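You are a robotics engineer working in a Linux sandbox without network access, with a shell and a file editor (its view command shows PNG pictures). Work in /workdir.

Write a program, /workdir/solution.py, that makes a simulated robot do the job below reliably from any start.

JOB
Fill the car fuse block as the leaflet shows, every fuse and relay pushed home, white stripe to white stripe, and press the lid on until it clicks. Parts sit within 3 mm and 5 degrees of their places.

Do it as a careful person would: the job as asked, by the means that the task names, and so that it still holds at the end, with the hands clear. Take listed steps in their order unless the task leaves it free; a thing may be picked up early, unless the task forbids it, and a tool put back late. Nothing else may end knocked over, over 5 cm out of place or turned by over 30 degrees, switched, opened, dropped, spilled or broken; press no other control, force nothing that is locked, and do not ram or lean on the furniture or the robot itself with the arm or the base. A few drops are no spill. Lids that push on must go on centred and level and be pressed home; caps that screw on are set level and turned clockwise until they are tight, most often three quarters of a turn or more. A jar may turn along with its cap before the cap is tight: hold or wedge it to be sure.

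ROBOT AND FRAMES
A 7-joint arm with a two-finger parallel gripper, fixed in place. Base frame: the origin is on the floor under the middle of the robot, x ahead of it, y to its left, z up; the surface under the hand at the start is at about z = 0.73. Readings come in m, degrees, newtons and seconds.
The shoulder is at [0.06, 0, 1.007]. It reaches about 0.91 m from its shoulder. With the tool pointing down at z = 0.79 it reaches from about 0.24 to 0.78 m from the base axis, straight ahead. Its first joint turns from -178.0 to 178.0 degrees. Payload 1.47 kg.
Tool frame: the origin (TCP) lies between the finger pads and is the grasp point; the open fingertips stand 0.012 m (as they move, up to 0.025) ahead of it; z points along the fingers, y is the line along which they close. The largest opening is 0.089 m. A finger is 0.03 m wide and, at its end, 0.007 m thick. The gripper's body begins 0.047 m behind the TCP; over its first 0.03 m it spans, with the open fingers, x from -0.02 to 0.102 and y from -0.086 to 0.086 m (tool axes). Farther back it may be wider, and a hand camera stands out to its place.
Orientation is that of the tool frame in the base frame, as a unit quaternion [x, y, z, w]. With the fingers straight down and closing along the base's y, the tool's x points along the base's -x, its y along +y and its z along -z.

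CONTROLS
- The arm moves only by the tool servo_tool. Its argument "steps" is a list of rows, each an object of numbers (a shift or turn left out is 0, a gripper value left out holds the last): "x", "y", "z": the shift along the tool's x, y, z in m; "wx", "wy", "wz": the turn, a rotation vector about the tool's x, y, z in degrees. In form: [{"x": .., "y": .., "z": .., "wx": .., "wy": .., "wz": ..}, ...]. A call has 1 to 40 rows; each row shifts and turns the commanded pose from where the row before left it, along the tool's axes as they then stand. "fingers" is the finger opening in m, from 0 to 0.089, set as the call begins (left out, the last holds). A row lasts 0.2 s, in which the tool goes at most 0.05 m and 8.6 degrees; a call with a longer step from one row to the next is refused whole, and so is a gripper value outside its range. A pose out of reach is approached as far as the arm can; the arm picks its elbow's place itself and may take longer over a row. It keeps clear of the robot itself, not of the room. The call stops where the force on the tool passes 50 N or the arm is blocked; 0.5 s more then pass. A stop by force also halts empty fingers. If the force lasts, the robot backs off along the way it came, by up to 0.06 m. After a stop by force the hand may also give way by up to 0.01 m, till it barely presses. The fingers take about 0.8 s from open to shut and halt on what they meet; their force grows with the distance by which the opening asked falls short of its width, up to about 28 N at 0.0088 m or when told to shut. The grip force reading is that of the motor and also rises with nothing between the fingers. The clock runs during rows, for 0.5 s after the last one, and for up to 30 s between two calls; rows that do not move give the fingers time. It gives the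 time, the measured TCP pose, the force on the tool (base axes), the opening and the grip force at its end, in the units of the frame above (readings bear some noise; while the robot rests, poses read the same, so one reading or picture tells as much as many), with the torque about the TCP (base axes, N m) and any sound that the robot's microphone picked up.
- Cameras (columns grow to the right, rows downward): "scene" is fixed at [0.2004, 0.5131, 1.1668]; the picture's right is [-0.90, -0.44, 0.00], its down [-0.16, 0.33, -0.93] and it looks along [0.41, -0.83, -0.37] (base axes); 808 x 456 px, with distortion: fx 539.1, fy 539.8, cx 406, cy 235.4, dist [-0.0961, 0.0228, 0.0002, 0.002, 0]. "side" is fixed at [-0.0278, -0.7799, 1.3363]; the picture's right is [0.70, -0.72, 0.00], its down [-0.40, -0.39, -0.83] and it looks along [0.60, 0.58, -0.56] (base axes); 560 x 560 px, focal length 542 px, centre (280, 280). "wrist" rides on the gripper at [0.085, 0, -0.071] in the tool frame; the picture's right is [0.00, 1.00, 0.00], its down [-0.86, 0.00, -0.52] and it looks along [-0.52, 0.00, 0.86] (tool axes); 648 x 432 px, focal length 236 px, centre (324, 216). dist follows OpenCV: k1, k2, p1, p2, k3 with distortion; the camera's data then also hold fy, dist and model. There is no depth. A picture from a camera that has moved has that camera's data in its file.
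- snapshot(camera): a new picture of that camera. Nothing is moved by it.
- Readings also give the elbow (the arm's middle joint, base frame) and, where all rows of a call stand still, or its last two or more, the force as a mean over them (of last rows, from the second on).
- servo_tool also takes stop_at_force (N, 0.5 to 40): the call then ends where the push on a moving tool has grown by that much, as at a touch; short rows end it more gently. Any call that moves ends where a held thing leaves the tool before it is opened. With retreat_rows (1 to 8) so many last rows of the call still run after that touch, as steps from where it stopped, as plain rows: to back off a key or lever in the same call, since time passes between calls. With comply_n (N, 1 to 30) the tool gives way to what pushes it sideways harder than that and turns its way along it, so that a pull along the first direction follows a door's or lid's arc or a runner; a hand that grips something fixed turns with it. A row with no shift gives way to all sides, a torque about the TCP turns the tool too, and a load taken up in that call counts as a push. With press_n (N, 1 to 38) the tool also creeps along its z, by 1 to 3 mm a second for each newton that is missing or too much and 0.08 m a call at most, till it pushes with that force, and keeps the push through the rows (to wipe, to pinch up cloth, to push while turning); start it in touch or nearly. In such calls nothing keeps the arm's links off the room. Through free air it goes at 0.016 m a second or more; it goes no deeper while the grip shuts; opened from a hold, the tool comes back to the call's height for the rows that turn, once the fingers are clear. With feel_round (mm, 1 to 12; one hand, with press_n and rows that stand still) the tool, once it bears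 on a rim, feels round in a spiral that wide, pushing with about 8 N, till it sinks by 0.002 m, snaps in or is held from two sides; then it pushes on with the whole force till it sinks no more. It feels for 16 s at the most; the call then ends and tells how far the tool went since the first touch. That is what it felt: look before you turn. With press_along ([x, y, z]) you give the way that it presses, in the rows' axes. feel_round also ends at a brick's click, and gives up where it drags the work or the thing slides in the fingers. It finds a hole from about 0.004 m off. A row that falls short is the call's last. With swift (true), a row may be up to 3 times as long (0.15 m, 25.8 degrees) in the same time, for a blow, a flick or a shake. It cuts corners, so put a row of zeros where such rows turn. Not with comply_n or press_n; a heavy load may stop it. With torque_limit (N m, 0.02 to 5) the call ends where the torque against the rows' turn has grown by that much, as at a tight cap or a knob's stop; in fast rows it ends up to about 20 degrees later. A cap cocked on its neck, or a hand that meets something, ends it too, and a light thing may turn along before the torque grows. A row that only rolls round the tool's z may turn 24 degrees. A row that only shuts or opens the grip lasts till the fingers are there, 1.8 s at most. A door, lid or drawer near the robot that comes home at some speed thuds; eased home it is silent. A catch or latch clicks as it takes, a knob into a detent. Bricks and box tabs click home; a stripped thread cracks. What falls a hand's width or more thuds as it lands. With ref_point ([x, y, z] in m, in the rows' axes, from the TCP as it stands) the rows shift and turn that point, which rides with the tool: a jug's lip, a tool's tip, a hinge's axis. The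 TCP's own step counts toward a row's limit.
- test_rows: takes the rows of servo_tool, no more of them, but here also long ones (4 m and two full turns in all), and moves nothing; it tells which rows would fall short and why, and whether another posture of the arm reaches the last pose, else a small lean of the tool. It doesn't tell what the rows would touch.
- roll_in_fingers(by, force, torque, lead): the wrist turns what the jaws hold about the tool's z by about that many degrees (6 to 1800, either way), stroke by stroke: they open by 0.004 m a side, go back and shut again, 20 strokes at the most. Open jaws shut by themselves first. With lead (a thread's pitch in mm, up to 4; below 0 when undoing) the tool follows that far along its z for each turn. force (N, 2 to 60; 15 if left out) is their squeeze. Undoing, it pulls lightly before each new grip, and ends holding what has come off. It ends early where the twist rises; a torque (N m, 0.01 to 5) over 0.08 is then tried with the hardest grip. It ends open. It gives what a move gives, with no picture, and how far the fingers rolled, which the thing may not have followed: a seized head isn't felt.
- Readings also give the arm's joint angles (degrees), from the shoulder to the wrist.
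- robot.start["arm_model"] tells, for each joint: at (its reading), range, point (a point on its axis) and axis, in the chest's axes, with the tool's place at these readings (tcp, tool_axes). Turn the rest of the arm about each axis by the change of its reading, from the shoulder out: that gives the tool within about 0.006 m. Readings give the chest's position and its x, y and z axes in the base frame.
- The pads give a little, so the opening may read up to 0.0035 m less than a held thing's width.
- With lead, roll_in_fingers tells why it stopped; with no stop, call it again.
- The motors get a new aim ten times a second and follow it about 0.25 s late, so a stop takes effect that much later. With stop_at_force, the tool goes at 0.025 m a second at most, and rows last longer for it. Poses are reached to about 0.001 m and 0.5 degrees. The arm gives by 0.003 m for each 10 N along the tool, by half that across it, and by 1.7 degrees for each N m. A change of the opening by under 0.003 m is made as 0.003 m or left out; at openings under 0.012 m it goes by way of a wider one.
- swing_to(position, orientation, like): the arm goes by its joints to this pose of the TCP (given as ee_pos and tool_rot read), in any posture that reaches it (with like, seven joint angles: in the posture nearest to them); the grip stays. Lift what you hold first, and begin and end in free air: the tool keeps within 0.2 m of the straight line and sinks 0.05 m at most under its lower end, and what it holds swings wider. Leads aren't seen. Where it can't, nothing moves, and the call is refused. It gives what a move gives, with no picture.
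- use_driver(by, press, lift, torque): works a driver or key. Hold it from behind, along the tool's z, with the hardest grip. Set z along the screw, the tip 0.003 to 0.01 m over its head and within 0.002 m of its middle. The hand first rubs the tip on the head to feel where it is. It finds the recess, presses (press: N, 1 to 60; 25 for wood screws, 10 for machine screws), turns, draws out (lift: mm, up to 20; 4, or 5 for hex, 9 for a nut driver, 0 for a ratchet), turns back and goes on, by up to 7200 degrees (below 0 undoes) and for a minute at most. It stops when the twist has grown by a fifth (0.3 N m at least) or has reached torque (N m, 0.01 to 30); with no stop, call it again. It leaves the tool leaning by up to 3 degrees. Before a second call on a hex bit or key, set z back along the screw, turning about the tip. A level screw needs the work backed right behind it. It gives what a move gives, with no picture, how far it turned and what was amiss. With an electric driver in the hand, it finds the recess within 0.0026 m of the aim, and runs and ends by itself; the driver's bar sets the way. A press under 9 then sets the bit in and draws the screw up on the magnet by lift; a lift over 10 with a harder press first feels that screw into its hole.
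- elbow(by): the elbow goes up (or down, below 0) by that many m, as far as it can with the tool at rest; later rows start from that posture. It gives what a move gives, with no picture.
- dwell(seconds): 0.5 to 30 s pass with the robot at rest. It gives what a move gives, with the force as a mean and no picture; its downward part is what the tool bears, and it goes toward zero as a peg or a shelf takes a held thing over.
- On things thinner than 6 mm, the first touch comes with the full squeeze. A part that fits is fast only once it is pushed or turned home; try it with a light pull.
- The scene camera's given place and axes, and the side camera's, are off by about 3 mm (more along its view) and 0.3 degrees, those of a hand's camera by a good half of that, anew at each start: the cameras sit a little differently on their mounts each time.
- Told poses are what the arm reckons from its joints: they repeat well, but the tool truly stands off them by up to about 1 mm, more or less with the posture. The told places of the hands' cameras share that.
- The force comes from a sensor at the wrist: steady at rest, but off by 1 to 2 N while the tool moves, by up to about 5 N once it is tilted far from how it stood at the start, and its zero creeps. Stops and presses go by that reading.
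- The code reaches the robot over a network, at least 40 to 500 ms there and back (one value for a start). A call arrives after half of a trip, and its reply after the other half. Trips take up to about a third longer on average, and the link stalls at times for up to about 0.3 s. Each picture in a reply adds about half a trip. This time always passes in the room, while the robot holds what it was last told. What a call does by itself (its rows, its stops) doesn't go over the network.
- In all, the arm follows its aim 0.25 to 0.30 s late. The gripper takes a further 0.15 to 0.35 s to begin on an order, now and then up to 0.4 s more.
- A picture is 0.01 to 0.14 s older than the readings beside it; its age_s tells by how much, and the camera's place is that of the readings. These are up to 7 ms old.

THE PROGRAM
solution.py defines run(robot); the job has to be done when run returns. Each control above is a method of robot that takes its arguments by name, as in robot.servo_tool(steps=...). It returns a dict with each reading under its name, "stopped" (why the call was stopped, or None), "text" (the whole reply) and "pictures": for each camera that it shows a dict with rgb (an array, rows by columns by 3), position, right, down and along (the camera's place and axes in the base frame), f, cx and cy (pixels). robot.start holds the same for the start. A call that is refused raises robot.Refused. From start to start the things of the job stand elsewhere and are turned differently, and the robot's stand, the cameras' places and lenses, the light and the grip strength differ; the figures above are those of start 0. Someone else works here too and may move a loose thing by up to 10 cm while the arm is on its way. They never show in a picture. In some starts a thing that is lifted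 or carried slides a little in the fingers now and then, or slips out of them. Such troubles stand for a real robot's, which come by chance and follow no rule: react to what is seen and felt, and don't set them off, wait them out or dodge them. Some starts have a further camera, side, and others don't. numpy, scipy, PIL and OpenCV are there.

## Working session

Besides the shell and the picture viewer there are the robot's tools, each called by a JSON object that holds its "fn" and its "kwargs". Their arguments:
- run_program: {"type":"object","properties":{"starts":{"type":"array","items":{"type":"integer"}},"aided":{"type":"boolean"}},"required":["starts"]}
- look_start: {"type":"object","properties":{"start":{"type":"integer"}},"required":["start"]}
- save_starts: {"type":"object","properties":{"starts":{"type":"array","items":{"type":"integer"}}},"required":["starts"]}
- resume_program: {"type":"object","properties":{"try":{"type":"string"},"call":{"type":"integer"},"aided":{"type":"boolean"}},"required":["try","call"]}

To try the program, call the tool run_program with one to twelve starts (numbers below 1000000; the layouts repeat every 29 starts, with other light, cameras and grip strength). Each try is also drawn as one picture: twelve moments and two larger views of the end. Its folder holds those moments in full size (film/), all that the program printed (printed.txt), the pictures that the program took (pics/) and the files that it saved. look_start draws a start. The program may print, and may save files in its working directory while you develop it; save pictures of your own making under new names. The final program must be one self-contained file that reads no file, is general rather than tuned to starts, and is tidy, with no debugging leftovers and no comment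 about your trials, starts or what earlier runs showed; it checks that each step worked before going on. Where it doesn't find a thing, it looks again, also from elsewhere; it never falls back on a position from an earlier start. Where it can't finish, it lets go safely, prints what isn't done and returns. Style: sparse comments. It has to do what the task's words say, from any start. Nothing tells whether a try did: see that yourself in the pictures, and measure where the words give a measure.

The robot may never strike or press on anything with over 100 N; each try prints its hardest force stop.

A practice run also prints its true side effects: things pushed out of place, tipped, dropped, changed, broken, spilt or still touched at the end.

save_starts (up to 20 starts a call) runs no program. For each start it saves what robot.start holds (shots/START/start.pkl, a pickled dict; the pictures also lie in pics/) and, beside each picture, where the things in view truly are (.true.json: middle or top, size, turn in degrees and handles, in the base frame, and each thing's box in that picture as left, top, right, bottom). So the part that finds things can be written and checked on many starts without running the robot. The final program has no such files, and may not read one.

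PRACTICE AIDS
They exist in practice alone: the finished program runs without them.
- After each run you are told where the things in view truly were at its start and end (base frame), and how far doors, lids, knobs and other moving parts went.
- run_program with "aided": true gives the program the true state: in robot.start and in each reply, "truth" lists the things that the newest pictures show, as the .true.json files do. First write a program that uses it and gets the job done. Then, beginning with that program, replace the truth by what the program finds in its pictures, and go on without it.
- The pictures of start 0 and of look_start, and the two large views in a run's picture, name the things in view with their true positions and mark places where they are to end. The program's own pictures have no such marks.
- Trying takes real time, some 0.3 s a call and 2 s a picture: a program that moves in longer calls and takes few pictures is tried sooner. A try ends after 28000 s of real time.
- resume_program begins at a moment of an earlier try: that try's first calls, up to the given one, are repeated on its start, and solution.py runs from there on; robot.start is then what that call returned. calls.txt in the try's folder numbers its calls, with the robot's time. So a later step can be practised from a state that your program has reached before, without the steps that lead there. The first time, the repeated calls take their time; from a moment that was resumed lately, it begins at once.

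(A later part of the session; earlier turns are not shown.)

```bash
cd /workdir && ls && wc -l src/*.py exp/*.py
```

```text
data
exp
mk.sh
pics
runs
shots
solution.py
src
start0
tmp
   90 src/a_base.py
   80 src/b_kin.py
  157 src/c_shapes.py
   32 src/c_solids.py
  201 src/d_view.py
  190 src/e_find.py
  254 src/f_plan.py
  173 src/g_arm.py
  218 src/h_bench.py
  235 src/i_job.py
   44 exp/arm0.py
   67 exp/dev.py
   25 exp/e1.py
   28 exp/e2.py
   25 exp/e3.py
   35 exp/e4.py
   23 exp/e5.py
    7 exp/e6.py
   11 exp/e7.py
 1895 total
```

```bash
cd /workdir && cat src/a_base.py src/b_kin.py src/c_shapes.py src/c_solids.py
```

```text
"""Fills the car fuse block as the leaflet shows and presses its lid on."""
import contextlib
import itertools
import re
from collections import Counter, namedtuple

import cv2
import numpy as np
from scipy import ndimage, sparse
from scipy.spatial.transform import Rotation

MM = 0.001
X, Y, Z = np.eye(3)


# ---------------------------------------------------------------- poses

def unit(v):
    v = np.asarray(v, float)
    return v / (np.linalg.norm(v, axis=-1, keepdims=True) + 1e-12)


def rot(axis, degrees):
    """Rotation matrix (or a stack of them) about a unit axis."""
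    a = np.radians(np.asarray(degrees, float))[..., None, None]
    k = np.array([[0, -axis[2], axis[1]], [axis[2], 0, -axis[0]], [-axis[1], axis[0], 0]])
    return np.eye(3) + np.sin(a) * k + (1 - np.cos(a)) * (k @ k)


def pose(p=(0, 0, 0), r=np.eye(3)):
    p, r = np.asarray(p, float), np.asarray(r, float)
    t = np.zeros(np.broadcast_shapes(p.shape[:-1], r.shape[:-2]) + (4, 4))
    t[..., :3, :3], t[..., :3, 3], t[..., 3, 3] = r, p, 1
    return t


def inv(t):
    r = np.swapaxes(t[..., :3, :3], -1, -2)
    return pose(-(r @ t[..., :3, 3:])[..., 0], r)


def apply(t, points):
    return np.asarray(points, float) @ t[:3, :3].T + t[:3, 3]


def apply_all(ts, points):
    return points @ np.swapaxes(ts[..., :3, :3], -1, -2) + ts[..., None, :3, 3]


def shifted(t, d):
    return pose(t[..., :3, 3] + d, t[..., :3, :3])


def nudged(t, d):
    """Shifts t by d[:3] and turns it in place by the rotation vector d[3:]."""
    return pose(t[:3, 3] + d[:3], cv2.Rodrigues(np.asarray(d[3:], float))[0] @ t[:3, :3])


def rotvec(r):
    return Rotation.from_matrix(r).as_rotvec()


def gap(a, b):
    """Distance and angle in degrees between two poses."""
    return np.linalg.norm(a[:3, 3] - b[:3, 3]), np.degrees(np.linalg.norm(rotvec(a[:3, :3].T @ b[:3, :3])))


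def alike(a, b, distance, degrees):
    return bool(np.all(np.less(gap(a, b), (distance, degrees))))


def between(a, b, n):
    """The poses after each of n even steps from a to b."""
    s = np.arange(1, n + 1)[:, None] / n
    turns = Rotation.from_rotvec(s * rotvec(a[:3, :3].T @ b[:3, :3])).as_matrix()
    return pose(a[:3, 3] + s * (b - a)[:3, 3], a[:3, :3] @ turns)


def turn_between(axis, a, b):
    """Degrees about axis that take a to b."""
    a = a - (a @ axis)[..., None] * axis
    b = b - (b @ axis)[..., None] * axis
    return np.degrees(np.arctan2(np.cross(a, b) @ axis, (a * b).sum(-1)))


def wrap(degrees):
    return (degrees + 180) % 360 - 180


DOWN = np.diag([-1.0, 1.0, -1.0])


# ---------------------------------------------------------------- kinematics

class Kinematics:
    """Forward and closed-form inverse kinematics from the robot's own arm model."""

    def __init__(self, start):
        model = start["arm_model"]
        chest = pose(start["chest position"], np.array(start["chest axes"]).T)
        self.low, self.high = np.array(model["range"]).T
        self.axes = unit(np.array(model["axis"]) @ chest[:3, :3].T)
        self.points = apply(chest, model["point"])
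        self.tool = chest @ pose(model["tcp"], np.array(model["tool_axes"]).T)
        back = self.links(-np.array(model["at"]))
        self.axes = np.array([t[:3, :3] @ a for t, a in zip(back, self.axes)])
        self.points = np.array([apply(t, p) for t, p in zip(back, self.points)])
        self.tool = back[-1] @ self.tool
        self.shoulder = self.points[1]

    def joint(self, i, q):
        r = rot(self.axes[i], q)
        return pose(self.points[i] - r @ self.points[i], r)

    def links(self, q):
        return list(itertools.accumulate((self.joint(i, q[..., i]) for i in range(7)), np.matmul))

    def forward(self, q):
        return self.links(q)[-1] @ self.tool

    def two_turns(self, i, a, b, sign):
        """Angles of the crossed joints i and i + 1 that take the direction a to b."""
        u, v = self.axes[i], self.axes[i + 1]
        along_u, along_v = b @ u, a @ v
        rest = 1 - along_u ** 2 - along_v ** 2
        across = sign * np.sqrt(np.where(rest < -1e-4, np.nan, np.abs(rest)))
        mid = along_u[..., None] * u + along_v[..., None] * v + across[..., None] * np.cross(u, v)
        return turn_between(u, mid, b), turn_between(v, a, mid)

    def inverse(self, tools, last=np.arange(-170.0, 171, 5)):
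        """Postures (tools, choices, 7) for angles of the last joint; NaN where there is none."""
        q7 = np.broadcast_to(last, (len(tools), np.shape(last)[-1]))[..., None, None]
        hand = (tools @ inv(self.tool))[:, None, None, None] @ self.joint(6, -q7)
        elbow, wrist, axis = self.points[3], self.points[5], self.axes[3]
        seen = apply_all(inv(hand), self.shoulder[None])[..., 0, :] - wrist
        upper, fore = self.shoulder - elbow, wrist - elbow
        cos = (upper @ upper + fore @ fore - (seen ** 2).sum(-1)) / (2 * np.linalg.norm(upper) * np.linalg.norm(fore))
        q4 = (turn_between(axis, fore, upper) % 360) - np.degrees(np.arccos(np.where(np.abs(cos) > 1, np.nan, cos)))
        bent = rot(axis, -q4) @ upper - fore
        q5, q6 = self.two_turns(4, unit(seen), unit(bent), np.array([[1], [-1]]))
        r = hand[..., :3, :3] @ rot(self.axes[5], -q6) @ rot(self.axes[4], -q5) @ rot(axis, -q4)
        aim = r @ self.axes[2]
        q1, q2 = self.two_turns(0, np.broadcast_to(self.axes[2], aim.shape), aim, np.array([1, -1]))
        left = rot(self.axes[1], -q2) @ rot(self.axes[0], -q1) @ r
        q3 = turn_between(self.axes[2], self.axes[1], left @ self.axes[1])
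        return np.stack(np.broadcast_arrays(q1, q2, q3, q4, q5, q6, q7), -1).reshape(len(tools), -1, 7)

    def postures(self, tools, near=None):
        """The most comfortable posture for each pose and its cost, which is infinite out of reach."""
        choices = self.inverse(tools)
        room = np.minimum(choices - self.low, self.high - choices).min(-1)
        valid = (room > 3) & (choices[..., 3] > 30)
        q = choices[valid]
        elbow = (rot(self.axes[1], q[:, 1]) @ rot(self.axes[2], q[:, 2]) @ (self.points[3] - self.shoulder))[:, 2]
        cost = np.full(valid.shape, np.inf)
        cost[valid] = (np.exp(-room[valid] / 4) + 0.6 * np.exp((30 - q[:, 3]) / 6) + 0.1 * np.exp(-(q[:, 5] / 12) ** 2)
                       + (q[:, 2] / 200) ** 2 + (q[:, 4] / 250) ** 4 + 0.3 * np.exp(-(elbow + 0.03) / 0.03))
        if near is not None:
            cost[valid] += np.abs(q - near).sum(-1) / 5000
        best = np.arange(len(tools)), cost.argmin(1)
        return choices[best], cost[best]

    def polar(self, points):
        d = points - self.shoulder
        return np.degrees(np.arctan2(d[..., 1], d[..., 0])), np.hypot(d[..., 0], d[..., 1])

    def place(self, bearing, radius, z):
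        a = np.radians(bearing)
        x, y = self.shoulder[0] + radius * np.cos(a), self.shoulder[1] + radius * np.sin(a)
        return np.stack(np.broadcast_arrays(x, y, z), -1)


# ---------------------------------------------------------------- colours

(TABLE, RAIL, BASE, BLOCK, TINT, HANDLE, METAL, WHITE,
 GREY, BLACK, PURPLE, GREEN, RED, YELLOW, ORANGE, BLUE, OTHER, BODY) = range(18)
NAMES = dict(zip(range(GREY, OTHER), "grey black purple green red yellow orange blue".split()))
COLOURS = np.float32([
    (184, 154, 113), (205, 166, 109), (70, 75, 76), (64, 62, 63), (122, 110, 86), (127, 128, 124), (150, 142, 130),
    (228, 222, 216), (155, 152, 153), (46, 44, 44), (110, 68, 137), (44, 146, 61), (197, 35, 28), (227, 185, 16),
    (228, 113, 18), (38, 90, 184)])
GLOSS = (12, 12, 22, 35, 10, 25, 130, 20, 30, 22, 30, 50, 50, 50, 50, 50)
CELLS = (80, 60, 27)


def colour_cell(rgb):
    r, g, b = np.moveaxis(np.log(rgb + 12), -1, 0)
    axes = (np.arcsinh((r - g - 0.08) / 0.15) / 0.08 + 38, np.arcsinh((b - g + 0.1) / 0.25) / 0.09 + 36,
            (r + g + b - 7.5) / 0.36)
    return np.ravel_multi_index([a.astype(int) for a in axes], CELLS, "clip").astype(np.int32)


def colour_odds(n=80000):
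    """How likely each colour cell is for each material, under shade, warm bounce light, glare and grain."""
    rng = np.random.default_rng(0)
    odds = []
    for material, (colour, gloss) in enumerate(zip(COLOURS, GLOSS)):
        shaded = rng.random((n, 1)) < (0.1 if material in (TINT, HANDLE) else 0.4)
        light = np.where(shaded, rng.uniform(0.15 if material in (RAIL, BASE) else 0.35, 1, (n, 1)),
                         rng.normal(1, 0.12, (n, 1)))
        warm = 1 + rng.random((n, 1)) * (1.1 - light).clip(material == METAL, 1) * [0.25, 0, -0.35]
        glare = rng.exponential(gloss, (n, 1)) * (rng.random((n, 1)) < 0.5) * [1.03, 1, 0.98]
        rgb = np.hypot(colour * light * warm, glare).clip(0, 252) * rng.normal(1, [0.012, 0.005, 0.025], (n, 3))
        cells = colour_cell((rgb + rng.normal(0, 1.2, (n, 3))).clip(0))
        odds.append(ndimage.gaussian_filter(np.bincount(cells, minlength=np.prod(CELLS)).reshape(CELLS) / n, 0.8))
    stray = ndimage.gaussian_filter(np.mean(odds, 0), 3) + 1e-6
    odds = [each + 0.1 * ndimage.gaussian_filter(each, (3, 3, 1.5)) + 0.02 * stray for each in odds]
    return np.float32(odds + [stray]).reshape(OTHER + 1, -1)


ODDS = colour_odds()
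EVIDENCE = np.log(ODDS / (ODDS + ODDS[OTHER]))


# ---------------------------------------------------------------- shapes (sizes in mm)

OUTLINE, PLAIN, LIGHT, DARK = range(4)


def box(*spans):
    """Low and high corner in m; a single number is a half width."""
    return np.array([(-s, s) if np.isscalar(s) else sorted(s) for s in spans]).T * MM


def corners(b):
    return np.array(list(itertools.product(*b.T)))


def edge_points(a, b, step, out, faces, kind):
    """Rows of point, tangent, outward direction, the two faces' normals and the kind of edge."""
    n = max(1, round(np.linalg.norm(b - a) / (step * MM)))
    return [np.r_[a + (b - a) * (i + 0.5) / n, unit(b - a), out, faces[0], faces[1], kind] for i in range(n)]


def box_edges(b, step, kind=PLAIN):
    rows = []
    for i, s, t in itertools.product(range(3), (0, 1), (0, 1)):
        j, k = (i + 1) % 3, (i + 2) % 3
        ends = b.copy()
        ends[:, j], ends[:, k] = b[s, j], b[t, k]
        faces = np.eye(3)[j] * (2 * s - 1), np.eye(3)[k] * (2 * t - 1)
        rows += edge_points(*ends, step, faces[0] + faces[1], faces, kind)
    return rows


def mark_edges(x, y, half_x, half_y, z, step, kind):
    """Edges of a rectangle on a face that looks along z."""
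    rows = []
    for out, along, far, half in ((X, Y, half_x, half_y), (Y, X, half_y, half_x)):
        for side in (out, -out):
            mid = (np.array([x, y, z]) + side * far) * MM
            rows += edge_points(mid - along * half * MM, mid + along * half * MM, step, side, (Z, Z), kind)
    return rows


def blade_edges(b):
    thin = np.argmin(b[1] - b[0])
    return [row for row in box_edges(b, 5) if row[3 + thin] == 0 and row[2] < -MM]


class Shape:
    def __init__(self, pieces, edges, solids=None):
        self.pieces = pieces
        self.edges = np.array(edges)
        self.solids = np.array([b for b, _ in pieces] if solids is None else solids)
        self.body = self.solids[0]
        self.middle = self.body.mean(0)
        self.corners = np.vstack([corners(b) for b in self.solids])


FUSE_BLADES = [box((x - 4, x + 4), 0.4, (-12.4, 0)) for x in (-8.2, 8.2)]
FUSE = Shape([(box(14.6, 3.7, (0, 18.1)), BODY), (box(14.6, 4.3, (18.1, 21.6)), BODY)]
             + [(b, METAL) for b in FUSE_BLADES],
             box_edges(box(14.5, 3.8, (0.1, 21.5)), 5.5, OUTLINE) + sum(map(blade_edges, FUSE_BLADES), []),
             [box(14.6, 4.45, (0, 21.6)), box(12.2, 0.5, (-12.7, 0))])

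RELAY_PINS = [(0, 8.4, 3.15, 0.4), (8.4, 0, 0.4, 3.15), (-8.4, 0, 0.4, 3.15), (0, -8, 0.4, 3.15)]
RELAY_BLADES = [box((x - a, x + a), (y - b, y + b), (-11.5, 0)) for x, y, a, b in RELAY_PINS]
RELAY = Shape([(box(14, 14, (0, 25)), BODY), (box(11, (8.5, 12.5), (24, 25.05)), WHITE)]
              + [(b, METAL) for b in RELAY_BLADES],
              box_edges(box(13.8, 13.8, (0.2, 24.8)), 6.5, OUTLINE) + sum(map(blade_edges, RELAY_BLADES), [])
              + mark_edges(0, 10.5, 11, 2, 25, 5, LIGHT),
              [box(14, 14, (0, 25)), box(11, 11, (-12, 0))])

COLUMNS = (-63, -21, 21, 63)
RELAY_ROW, FUSE_ROWS, BLOCK_TOP, LEDGE = 36.9, (-4.1, -37.2), 40, 33
FUSE_BLOCK = Shape(
    [(box(85, 59, (0, BLOCK_TOP)), BLOCK), (box(89, 63, (0, LEDGE)), BLOCK), (box(100, 68, (0, 4)), OTHER),
     (box((-99, -85), (-8, 43), (0, 27)), OTHER)]
    + [(box((x - 10, x + 10), (52.5, 56.5), (39, 40.05)), WHITE) for x in COLUMNS],
    mark_edges(0, 0, 85, 59, BLOCK_TOP, 8, PLAIN)
    + sum((mark_edges(x, 54.5, 10.2, 2.1, BLOCK_TOP, 3, LIGHT) for x in COLUMNS), [])
    + sum((mark_edges(x + dx, y, 5.6, 2.1, BLOCK_TOP, 5, LIGHT)
           for x in COLUMNS for y in FUSE_ROWS for dx in (-8.2, 8.2)), [])
    + sum((mark_edges(x + dx, RELAY_ROW + dy, a + 1.6, b + 1.6, BLOCK_TOP, 5, LIGHT)
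           for x in COLUMNS for dx, dy, a, b in RELAY_PINS), []),
    [box(89, 63, (0, BLOCK_TOP)), box(100, 68, (0, 6)), box((-100, -85), (-8, 43), (0, 27))])

LID_TOP, HANDLE_TOP = 38, 56
LID = Shape([(box(25, 6, (LID_TOP, HANDLE_TOP)), HANDLE), (box(89.5, 63.5, (0, LID_TOP)), TINT)],
            box_edges(box(89.5, 63.5, (0, LID_TOP)), 8, DARK) + mark_edges(0, 0, 25, 6, HANDLE_TOP, 2.5, PLAIN))

RAILS, SLOTS, HOLE, BOARD_TOP = (-84, -28, 28, 84), (-4, 56), -62, 24
BOARD_PIECES = ([(box(85, 107, (0, 9)), BASE)]
                + [(box((-24, 76), (y - 8.5, y + 8.5), (9, BOARD_TOP)), RAIL) for y in RAILS]
                + [(box(x, 102, (9, BOARD_TOP)), RAIL) for x in ((-80, -73.5), (-50.5, -44))]
                + [(box((-80, -44), y, (9, BOARD_TOP)), RAIL)
                   for y in ((-102, -95.5), (-72.5, -39.5), (-16.5, 16.5), (39.5, 72.5), (95.5, 102))])
BOARD = Shape(
    BOARD_PIECES,
    box_edges(box(85, 107, (0, 9)), 12, DARK) + mark_edges(HOLE, 0, 18, 102, BOARD_TOP, 10, LIGHT)
    + sum((mark_edges(26, y, 50, 8.5, BOARD_TOP, 9, LIGHT) + mark_edges(HOLE, y, 11.6, 11.6, BOARD_TOP, 8, DARK)
           for y in RAILS), [])
    + sum((mark_edges(x, y, 12.6, 1.1, BOARD_TOP, 9, DARK) for x in SLOTS for y in RAILS), []),
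    [box(85, 107, (0, 8))] + [b for b, _ in BOARD_PIECES[1:]])


class Thing:
    def __init__(self, shape, at, colour=OTHER):
        self.shape, self.pose, self.colour, self.trusted = shape, at, colour, False

    @property
    def middle(self):
        return apply(self.pose, self.shape.middle)

    def moved(self, to):
        return Thing(self.shape, to, self.colour)


def solids(things):
    """Frames and half sizes of the boxes that these things are made of."""
    frames = [t.pose @ pose(t.shape.solids.mean(1)) for t in things] + [np.zeros((0, 4, 4))]
    halves = [np.diff(t.shape.solids, axis=1)[:, 0] / 2 for t in things] + [np.zeros((0, 3))]
    return np.concatenate(frames), np.concatenate(halves)


def clearance(frames, halves, things, far=0.012):
    """The gap, up to far and below zero in overlap, from each box to the things; by separating axes."""
    others, other_halves = solids(things)
    spans = [(np.abs(f[:, :3, :3]) @ h[..., None])[..., 0] for f, h in ((frames, halves), (others, other_halves))]
    close = True
    for k in range(3):
        close = close & (np.abs(frames[:, None, k, 3] - others[:, k, 3]) < spans[0][:, None, k] + spans[1][:, k] + far)
    i, j = np.nonzero(close)
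    between = inv(frames[i]) @ others[j]
    r, t, a, b = between[:, :3, :3], between[:, :3, 3], halves[i], other_halves[j]
    size, p, q = np.abs(r), [1, 2, 0], [2, 0, 1]
    crossed = (np.abs(t[:, q, None] * r[:, p] - t[:, p, None] * r[:, q]) - a[:, p, None] * size[:, q]
               - a[:, q, None] * size[:, p] - b[:, None, p] * size[..., q] - b[:, None, q] * size[..., p] - 1e-6)
    gaps = np.c_[np.abs(t) - a - (size * b[:, None]).sum(2),
                 np.abs((r * t[..., None]).sum(1)) - b - (size * a[..., None]).sum(1),
                 (crossed / np.sqrt((1 - r ** 2).clip(1e-9))).reshape(-1, 9)]
    least = np.full(len(frames), far)
    np.minimum.at(least, i, gaps.max(1))
    return least


def apart(thing, others, far=0.012):
    return clearance(*solids([thing]), others, far).min()
```

```bash
cd /workdir && cat src/d_view.py src/e_find.py
```

```text
# ---------------------------------------------------------------- pictures

CAMERA_AXES = rot(Y, -31.16) @ rot(Z, 90)
MOUNT = pose([0.085, 0, -0.071], CAMERA_AXES)
TOLD_MOUNT = pose([0.08654, -0.00098, -0.07104], CAMERA_AXES)
WIDE = 0.0889


def fingertip(width):
    """How far the fingertips stand ahead of the TCP at an opening."""
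    return np.sqrt(0.055 ** 2 - (width / 2 - 0.009) ** 2) - 0.03


def finger_boxes(width, steps):
    """Boxes of both fingers from steps of half width, span outward, and span back from the tip."""
    half, tip = width / 2 / MM, fingertip(width) / MM
    return [box(x, (s * (half + c), s * (half + d)), (tip - a, tip - b)) for x, c, d, a, b in steps for s in (1, -1)]


def hand_outline(width):
    boxes = finger_boxes(width, [(15.5, -0.4, 8.6, 0.5, 41), (9, 0, 15, 9, 44), (13, 5, 23, 38, 80), (9, 9, 34, 48, 80),
                                 (9, 9, 50, 58, 90)])
    return Shape([(b, OTHER) for b in boxes + [box((-20, 30), 55, (-47, -70))]], [])


def told_camera(picture):
    axes = np.array([picture["right"], picture["down"], picture["along"]]).T
    return pose(picture["position"], Rotation.from_matrix(axes).as_matrix())


class Eye:
    """The wrist camera, balanced on the table's colour and placed by how it sees the open fingers."""

    def __init__(self, pictures):
        some = np.vstack([p["rgb"][:380:3, ::3].reshape(-1, 3) for p in pictures]) + 0.5
        r, g, b = some.T
        wood = (r > 90) & (r / b > 1.35) & (r / b < 2.1) & (r / g > 1.08) & (r / g < 1.35)
        self.gain = np.float32(COLOURS[TABLE] / np.median(some[wood], 0) if wood.any() else 1)
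        pads = finger_boxes(WIDE, [(14.65, 0.2, 8, 1.2, 33)])
        edges = np.array([row for b in pads for row in box_edges(b, 2, DARK) if row[2] > b[0, 2] + 1e-4])
        shifts = pose(np.array(list(itertools.product((0, -2, 2), repeat=3))) * MM)
        shifts, score = fit([self.view(p, MOUNT) for p in pictures], edges, shifts, (4, 3, 2, 1.5, 1.5), SHIFT)
        self.mount = inv(shifts[np.argmax(score - 20 * np.linalg.norm(shifts[:, :3, 3], axis=1))]) @ MOUNT

    def view(self, picture, camera):
        rgb = cv2.GaussianBlur(picture["rgb"] * self.gain, (0, 0), 0.6)
        return View(rgb, colour_cell(rgb), camera, picture["f"], np.array([picture["cx"], picture["cy"]]) - 0.5,
                    np.full(rgb.shape[:2], 9, np.float32), np.full(rgb.shape[:2], TABLE, np.uint8))

    def develop(self, picture, width):
        tool = told_camera(picture) @ inv(TOLD_MOUNT)
        return self.view(picture, tool @ self.mount).behind([Thing(hand_outline(width), tool)])


class View:
    """A picture with its camera, and the depth and material of the known things in it."""

    def __init__(self, rgb, cell, camera, f, centre, depth, label):
        self.rgb, self.cell, self.camera, self.f, self.centre = rgb, cell, camera, f, centre
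        self.depth, self.label, self.share = depth, label, None

    def project(self, points):
        p = (points - self.camera[:3, 3]) @ self.camera[:3, :3]
        return self.centre + self.f * p[..., :2] / np.maximum(p[..., 2:], 0.005), p[..., 2]

    def sees(self, points, slack=0.002):
        uv, z = self.project(points)
        h, w = self.depth.shape
        u, v = np.rint(uv[..., 0]).astype(int), np.rint(uv[..., 1]).astype(int)
        inside = (u > 1) & (u < w - 2) & (v > 1) & (v < h - 2) & (z > 0.02)
        return inside & (z < self.depth[v.clip(0, h - 1), u.clip(0, w - 1)] + slack)

    def window(self, points):
        uv, z = self.project(points)
        size = self.depth.shape[::-1]
        low, high = np.clip(uv.min(0), 0, size).astype(int), np.clip(uv.max(0) + 2, 0, size).astype(int)
        return (low, high) if z.max() > 0.01 and (high - low).min() > 0 else None

    def around(self, point, radius):
        """The piece of the picture that shows a ball, or None."""
        window = self.window(point + corners(np.array([[-1.0] * 3, [1.0] * 3])) * radius)
        if window is None or (window[1] - window[0]).min() < 12:
            return None
        low, high = window
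        cut = np.s_[low[1]:high[1], low[0]:high[0]]
        return View(self.rgb[cut].copy(), self.cell[cut], self.camera, self.f, self.centre - low,
                    self.depth[cut], self.label[cut])

    def behind(self, things):
        """The same picture with these things drawn into its depth and material."""
        depth, label = self.depth.copy(), self.label.copy()
        for thing in things:
            t = thing.pose
            if self.window(apply(t, thing.shape.corners)) is None:
                continue
            local = (inv(t) @ self.camera).astype(np.float32)
            for b, material in thing.shape.pieces:
                window = self.window(apply(t, corners(b)))
                if window is None:
                    continue
                low, high = window
                u, v = (((np.arange(low[i], high[i]) - self.centre[i]) / self.f).astype(np.float32) for i in (0, 1))
                near, far = np.float32(0), np.float32(9)
                for row, ends in zip(local, b.T.astype(np.float32)):
                    slope = 1 / (row[0] * u + (row[1] * v + row[2])[:, None] + np.float32(1e-12))
                    a, c = (ends[0] - row[3]) * slope, (ends[1] - row[3]) * slope
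                    near, far = np.maximum(near, np.minimum(a, c)), np.minimum(far, np.maximum(a, c))
                cut = np.s_[low[1]:high[1], low[0]:high[0]]
                hit = (near < far) & (near < depth[cut])
                depth[cut][hit], label[cut][hit] = near[hit], thing.colour if material == BODY else material
        return View(self.rgb, self.cell, self.camera, self.f, self.centre, depth, label)

    def seeking(self, colour):
        """Notes for each pixel how far this colour explains it better than what is known to be there."""
        rivals = [m for m in (TABLE, RAIL, OTHER, *NAMES) if m != colour and {m, colour} != {BLACK, BLOCK}]
        odds = ODDS[colour][self.cell]
        self.share = odds / (odds + ODDS[self.label, self.cell] + 0.3 * ODDS[rivals].sum(0)[self.cell])
        return self


def sample(image, uv):
    flat = uv.reshape(-1, uv.shape[-2], 2).astype(np.float32)
    rows = [cv2.remap(image, flat[i:i + 30000], None, cv2.INTER_LINEAR, borderMode=cv2.BORDER_REPLICATE)
            for i in range(0, len(flat), 30000)]
    return np.concatenate(rows).reshape(uv.shape[:-1] + image.shape[2:])


def match_edges(view, edges, poses, reach):
    """Seeks each visible model edge along its normal, up to reach pixels away.

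    Gives for each: the pose's index, the point, its pixels per metre of shift, the offset found, and its strength.
    """
    turn = np.swapaxes(poses[:, :3, :3], 1, 2)
    points = apply_all(poses, edges[:, :3])
    rays = edges[:, :3] - apply_all(inv(poses), view.camera[None, :3, 3])
    front = [(rays * edges[:, i:i + 3]).sum(-1) < 0 for i in (9, 12)]
    flat = (edges[:, 9:12] == edges[:, 12:15]).all(1)
    crease = front[0] & front[1] & ~flat
    h, e = np.nonzero((front[0] | front[1]) & ~(crease & (edges[:, 15] != OUTLINE)) & view.sees(points))
    if not len(h):
        return h, np.zeros((0, 3)), np.zeros((0, 3)), np.zeros(0), np.zeros(0)
    points, kind = points[h, e], np.where(crease[h, e], PLAIN, edges[e, 15])[:, None]
    plane = np.cross(rays[h, e], edges[e, 3:6])
    plane *= np.where((plane * edges[e, 6:9]).sum(1) < 0, -1, 1)[:, None]
    plane = np.einsum("ni,nij->nj", plane, turn[h])
    normal = plane @ view.camera[:3, :2]
    length = np.linalg.norm(normal, axis=1, keepdims=True) + 1e-12
    uv, z = view.project(points)
    steps = np.arange(-np.ceil(reach) - 2, np.ceil(reach) + 3)
    line = uv[:, None] + steps[:, None] * (normal / length)[:, None]
    colour = np.sqrt(sample(view.rgb, line) + 8)
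    change = colour[:, 2:] - colour[:, :-2]
    size = np.sqrt((change ** 2).sum(-1))
    rise = change.sum(-1) * 0.58
    size = np.where(kind == LIGHT, -rise, np.where(kind == DARK, rise, size))
    before, here, after = size[:, :-2], size[:, 1:-1], size[:, 2:]
    strength = np.where((here >= before) & (here >= after) & (here > 0), here ** 2 / (here ** 2 + 1), 0)
    if view.share is not None:
        share = sample(view.share, line)
        inner, outer = share[:, :-4], share[:, 4:]
        strength *= np.where(kind == OUTLINE, 0.15 + 0.85 * inner * (1 - 0.8 * outer),
                             np.where(crease[h, e, None], 0.1 + 0.5 * inner * outer, 0.6))
    best = (strength * np.exp(-0.7 * (steps[2:-2] / reach) ** 2)).argmax(1)
    pick = np.arange(len(best)), best
    bend = np.minimum(before[pick] - 2 * here[pick] + after[pick], -1e-6)
    offset = steps[2:-2][best] + np.clip((before[pick] - after[pick]) / (2 * bend), -0.5, 0.5)
    return h, points, plane / length * (view.f / z)[:, None], offset, strength[pick]


FREE = np.eye(6)
SHIFT = FREE[:3]
LEVEL = FREE[[0, 1, 2, 5]]
FLAT = FREE[[0, 1, 5]]


def fit(views, edges, poses, reaches, freedom=FREE, hold=0.0):
    """Draws a stack of poses onto the pictures' edges; gives them with the share of edges that agree."""
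    poses, n = poses.copy(), len(freedom)
    pivot = edges[:, :3].mean(0)
    size = np.linalg.norm(edges[:, :3] - pivot, axis=1).mean()
    gone = np.zeros((len(poses), n))
    for reach in reaches:
        middle = apply_all(poses, pivot[None])[:, 0]
        found = zip(*(match_edges(view, edges, poses, reach) for view in views))
        h, points, slope, offset, strength = map(np.concatenate, found)
        rows = np.c_[slope, np.cross(points - middle[h], slope) / size] @ freedom.T * MM
        owner = sparse.csr_matrix((np.ones(len(h)), (h, np.arange(len(h)))), (len(poses), len(h)))
        left = offset
        for scale in (reach, reach / 2, reach / 4):
            weighted = rows * (strength / (1 + (left / scale) ** 2))[:, None]
            normal = (owner @ (weighted[:, :, None] * rows[:, None]).reshape(-1, n * n)).reshape(-1, n, n)
            pull = owner @ (weighted * offset[:, None]) - hold * gone
            step = np.linalg.solve(normal + (0.3 + hold) * np.eye(n), pull[..., None])[..., 0]
            left = offset - (rows * step[h]).sum(1)
        gone += step
        step = step @ freedom * MM
        poses[:, :3, :3] = Rotation.from_rotvec(step[:, 3:] / size).as_matrix() @ poses[:, :3, :3]
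        poses[:, :3, 3] = middle + step[:, :3] - poses[:, :3, :3] @ pivot
    return poses, owner @ (strength * np.exp(-left ** 2 / 2)) / (owner @ np.ones(len(h)) + 5)


# ---------------------------------------------------------------- finding things

def lattice(centre, radius, step, heights):
    """Points (heights, y, x, 3) on a level grid."""
    side = np.arange(-round(radius / step), round(radius / step) + 1) * step
    z, y, x = np.meshgrid(heights, centre[1] + side, centre[0] + side, indexing="ij")
    return np.stack([x, y, z], -1)


def vote(views, colour, points, doubt):
    """How well the pictures that see each point agree on a colour there."""
    total, count = 0, doubt
    for view in views:
        seen = view.sees(points)
        total = total + seen * sample(view.seeking(colour).share, view.project(points)[0])
        count = count + seen
    return np.float32(total / count)


def seen_part(views, shape, poses):
    points = apply_all(poses, shape.edges[::3, :3])
    return np.max([view.sees(points) for view in views], 0).mean(-1)


def find_large(views, shape, centre, radius, table):
    """The best level pose of the block, board or lid, and how well its edges agree."""
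    step, half = 0.005, 30
    plan = np.full((2 * half + 1,) * 2, TABLE)
    cells = lattice((0, 0), half * step, step, [0])[0, ..., :2]
    heights = {}
    for b, material in sorted(shape.pieces, key=lambda piece: piece[0][1, 2]):
        if material not in (OTHER, WHITE):
            plan[((cells >= b[0, :2]) & (cells <= b[1, :2])).all(-1)], heights[material] = material, b[1, 2]
    near = ndimage.binary_dilation(plan != TABLE, iterations=6)
    stamp = np.float32(np.dstack([(plan == m) / (plan == m).sum() - 0.7 * (near & (plan != m)) / (near & (plan != m)).sum()
                                  for m in heights]))
    grid = lattice(centre, radius + half * step, step, [table])[0]
    maps = np.dstack([vote(views, m, grid + z * Z, 0.1) for m, z in heights.items()])
    yaws = np.arange(0, 360, 6)
    turned = (cv2.warpAffine(stamp, cv2.getRotationMatrix2D((half, half), -float(yaw), 1), plan.shape) for yaw in yaws)
    match = np.array([cv2.matchTemplate(maps, each, cv2.TM_CCORR) for each in turned])
    peaks = np.argwhere(match == ndimage.maximum_filter(match, 7, mode="wrap"))
    peaks = peaks[np.argsort(-match[tuple(peaks.T)])[:6]]
    poses = np.array([pose(grid[i + half, j + half], rot(Z, yaws[k])) @ pose([x, y, 0])
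                      for k, i, j in peaks for x, y in itertools.product((-0.008, 0, 0.008), repeat=2)])
    poses, score = fit(views, shape.edges[::2], poses, (7, 5, 4, 3, 2), FLAT)
    score *= np.sqrt(seen_part(views, shape, poses) * np.repeat(match[tuple(peaks.T)] / (match.max() + 1e-9), 9).clip(0))
    best, score = fit(views, shape.edges, poses[[score.argmax()]], (3, 2, 1.5, 1.5), FLAT)
    return Thing(shape, best[0]), score[0] * seen_part(views, shape, best)[0]


CUBE_TURNS = Rotation.create_group("O").as_matrix().round()
ALIKE = {FUSE: [np.eye(3), rot(X, 180), rot(Y, 90), rot(Y, -90)], RELAY: CUBE_TURNS}
JOGS = pose(r=[rot(unit(axis), 14) for axis in itertools.product((0, -1, 1), repeat=3)])
SPREAD = {FUSE: [rot(Z, a) @ rot(X, b) @ rot(Y, c) for b, step in ((90, 360), (55, 60), (25, 45))
                 for a in range(0, 360, step) for c in range(0, 180, 30)]
          + [rot(Z, a) @ rot(Y, c) for a in range(0, 180, 30) for c in range(0, 180, 45)],
          RELAY: [rot(Z, a) @ rot(X, b) for b, end in ((0, 90), (30, 360)) for a in range(0, end, 15 + b)]}


def shape_of(colour):
    return RELAY if colour <= PURPLE else FUSE


def close_ups(views, point, colour, others):
    near = [t for t in others if np.linalg.norm(t.middle - point) < (0.25 if t.colour == OTHER else 0.11)]
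    return [cut.behind(near).seeking(colour) for view in views if (cut := view.around(point, 0.034))]


def compare(cuts, part):
    """How much better the pictures are explained with the part, how much of it has its colour, and its pixels."""
    gain, agree, area = 0, 0, 1
    for cut in cuts:
        drawn = cut.behind([part])
        own = drawn.depth < cut.depth
        cell, label, before = cut.cell[own], drawn.label[own], cut.label[own]
        gain += (EVIDENCE[label, cell] - EVIDENCE[before, cell]).sum()
        agree += (EVIDENCE[part.colour, cell[label == part.colour]] > -1.3).sum()
        area += (label == part.colour).sum()
    return gain, agree / area, area


def edge_score(views, thing):
    """The share of a thing's visible edges that the pictures show where they should be."""
    found = [match_edges(view.behind([]), thing.shape.edges, thing.pose[None], 1.5)[3:] for view in views]
    offset, strength = map(np.concatenate, zip(*found))
    return strength @ np.exp(-offset ** 2 / 2) / (len(offset) + 5)


def credit(cuts, part):
    gain, agree, area = compare(cuts, part)
    return edge_score(cuts, part) * min(1, agree / 0.7) * np.clip(gain / area / 0.7, 0, 1) * min(1, area / 300)


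def striped(views, part):
    """A relay's pose, turned to the side of its top on which the pictures show the stripe."""
    if part.shape is not RELAY:
        return part.pose
    poses = part.pose @ pose(r=rot(Z, (0, 90, 180, 270)))
    lines = np.array([[(x, y, 25) for x in range(-8, 9, 2)] for y in (9, 10.5, 12, 3, 5)]) * MM
    points = apply_all(poses, lines.reshape(-1, 3)).reshape(4, *lines.shape)
    score = np.array([0.01, 0, 0, 0])
    for view in views:
        facing = unit(view.camera[:3, 3] - points.mean((0, 1, 2))) @ part.pose[:3, 2]
        if facing > 0.15 and view.sees(points).mean() > 0.9:
            light = np.median(np.log(sample(view.rgb, view.project(points)[0])[..., 1] + 10), -1)
            score += (facing - 0.1) * (np.median(light[:, :3], 1) - light[:, 3:].mean(1))
    return poses[score.argmax()]


def fit_part(cuts, point, colour):
    """The best pose of a fuse or relay near a point, in any attitude."""
    shape = shape_of(colour)
    about = pose(shape.middle)
    outline = shape.edges[shape.edges[:, 15] == OUTLINE]
    poses, score = fit(cuts, outline, pose(point, SPREAD[shape]) @ inv(about), (9, 7, 5, 4, 3, 2, 2))
    best = max(poses[np.argsort(-score)[:8]], key=lambda t: compare(cuts, Thing(shape, t, colour))[0])
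    for changes in (pose(r=ALIKE[shape]), JOGS):
        poses, score = fit(cuts, shape.edges, best @ about @ changes @ inv(about), (4, 3, 2, 2, 1.5, 1.5))
        gain = np.array([compare(cuts, Thing(shape, t, colour))[0] for t in poses])
        best = poses[np.argmax(gain / np.abs(gain).max().clip(1) + score)]
    return Thing(shape, striped(cuts, Thing(shape, best)), colour)


def in_hand(view, tool, load):
    """A held part as the picture shows it: it may have slid and turned between the pads."""
    held = load.moved(tool @ load.pose)
    return held.moved(striped([view], held))


def true_colour(cuts, part):
    rivals = [Thing(part.shape, part.pose, colour) for colour in NAMES if shape_of(colour) is part.shape]
    return max(rivals, key=lambda rival: compare(cuts, rival)[0]).colour


def plausible(part, others, ground):
    """Whether a part rests on something and its body is inside nothing."""
    body, blades = clearance(*solids([part]), others)
    return min(body, blades, ground.over(part)) < 0.005 and min(body, ground.over(part)) > -0.004


def find_parts(views, wanted, known, centre, radius, ground):
    """Seeks parts of the wanted colours among what the known things leave unexplained."""
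    grid = lattice(centre, radius, 0.005, ground.z + np.arange(0.003, 0.08, 0.005))
    drawn = [view.behind(known) for view in views]
    seen = np.array([view.sees(grid) for view in drawn])
    pixels = [np.float32(view.project(grid)[0]) for view in drawn]
    found, open_air = [], ground.room(grid) > 0
    for colour in sorted(set(wanted), reverse=True):
        shares = (view.behind(found).seeking(colour).share for view in drawn)
        votes = sum(sample(share, uv) * each for share, uv, each in zip(shares, pixels, seen)) / (seen.sum(0) + 1)
        votes = ndimage.gaussian_filter(votes, 0.8 if shape_of(colour) is FUSE else 1.4, mode="nearest") * open_air
        for _ in range(wanted.count(colour) + 2):
            point = grid[np.unravel_index(votes.argmax(), votes.shape)]
            if votes.max() < 0.25 or sum(part.colour == colour for part in found) == wanted.count(colour):
                break
            votes[np.linalg.norm(grid - point, axis=-1) < 0.02] = 0
            if cuts := close_ups(views, point, colour, known + found):
                part = fit_part(cuts, point, colour)
                if credit(cuts, part) > 0.4 and true_colour(cuts, part) == colour and plausible(part, known + found, ground):
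                    found.append(part)
    return found


class Ground:
    """Where the table is bare, and how far out it stays clear of tall things such as the leaflet."""

    def __init__(self, kin, views, known, z):
        self.kin, self.z = kin, z
        radii = np.arange(0.25, 1.15, 0.01)
        grid = kin.place(np.arange(-180, 181)[:, None], radii, z)
        views = [view.behind(known) for view in views]
        seen = np.any([view.sees(grid) for view in views], 0)
        wood = ndimage.binary_opening(sum(view.sees(grid) * sample(
            np.float32(EVIDENCE[TABLE][view.cell] > -1) - 0.4, view.project(grid)[0]) for view in views) > 0)
        points = grid.reshape(-1, 3)
        taken = clearance(pose(points), 0 * points, known, 0.03).reshape(seen.shape) < 0.03
        foreign = ndimage.binary_opening(~wood & ~taken, np.ones((7, 9))) & seen & (np.cumsum(wood, 1) > 12)
        foreign = ndimage.binary_opening(foreign, np.ones((4, 3)))
        self.horizon = ndimage.minimum_filter1d(np.where(foreign, radii, 9).min(1), 3)
        self.bare = grid[ndimage.binary_erosion(ndimage.binary_closing(wood, iterations=3), iterations=6)]

    def room(self, points):
        bearing, radius = self.kin.polar(points)
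        return np.maximum(self.horizon[np.rint(bearing + 180).astype(int)] - radius, points[..., 2] - self.z - 0.29)

    def over(self, thing):
        return apply(thing.pose, thing.shape.corners)[:, 2].min() - self.z
```

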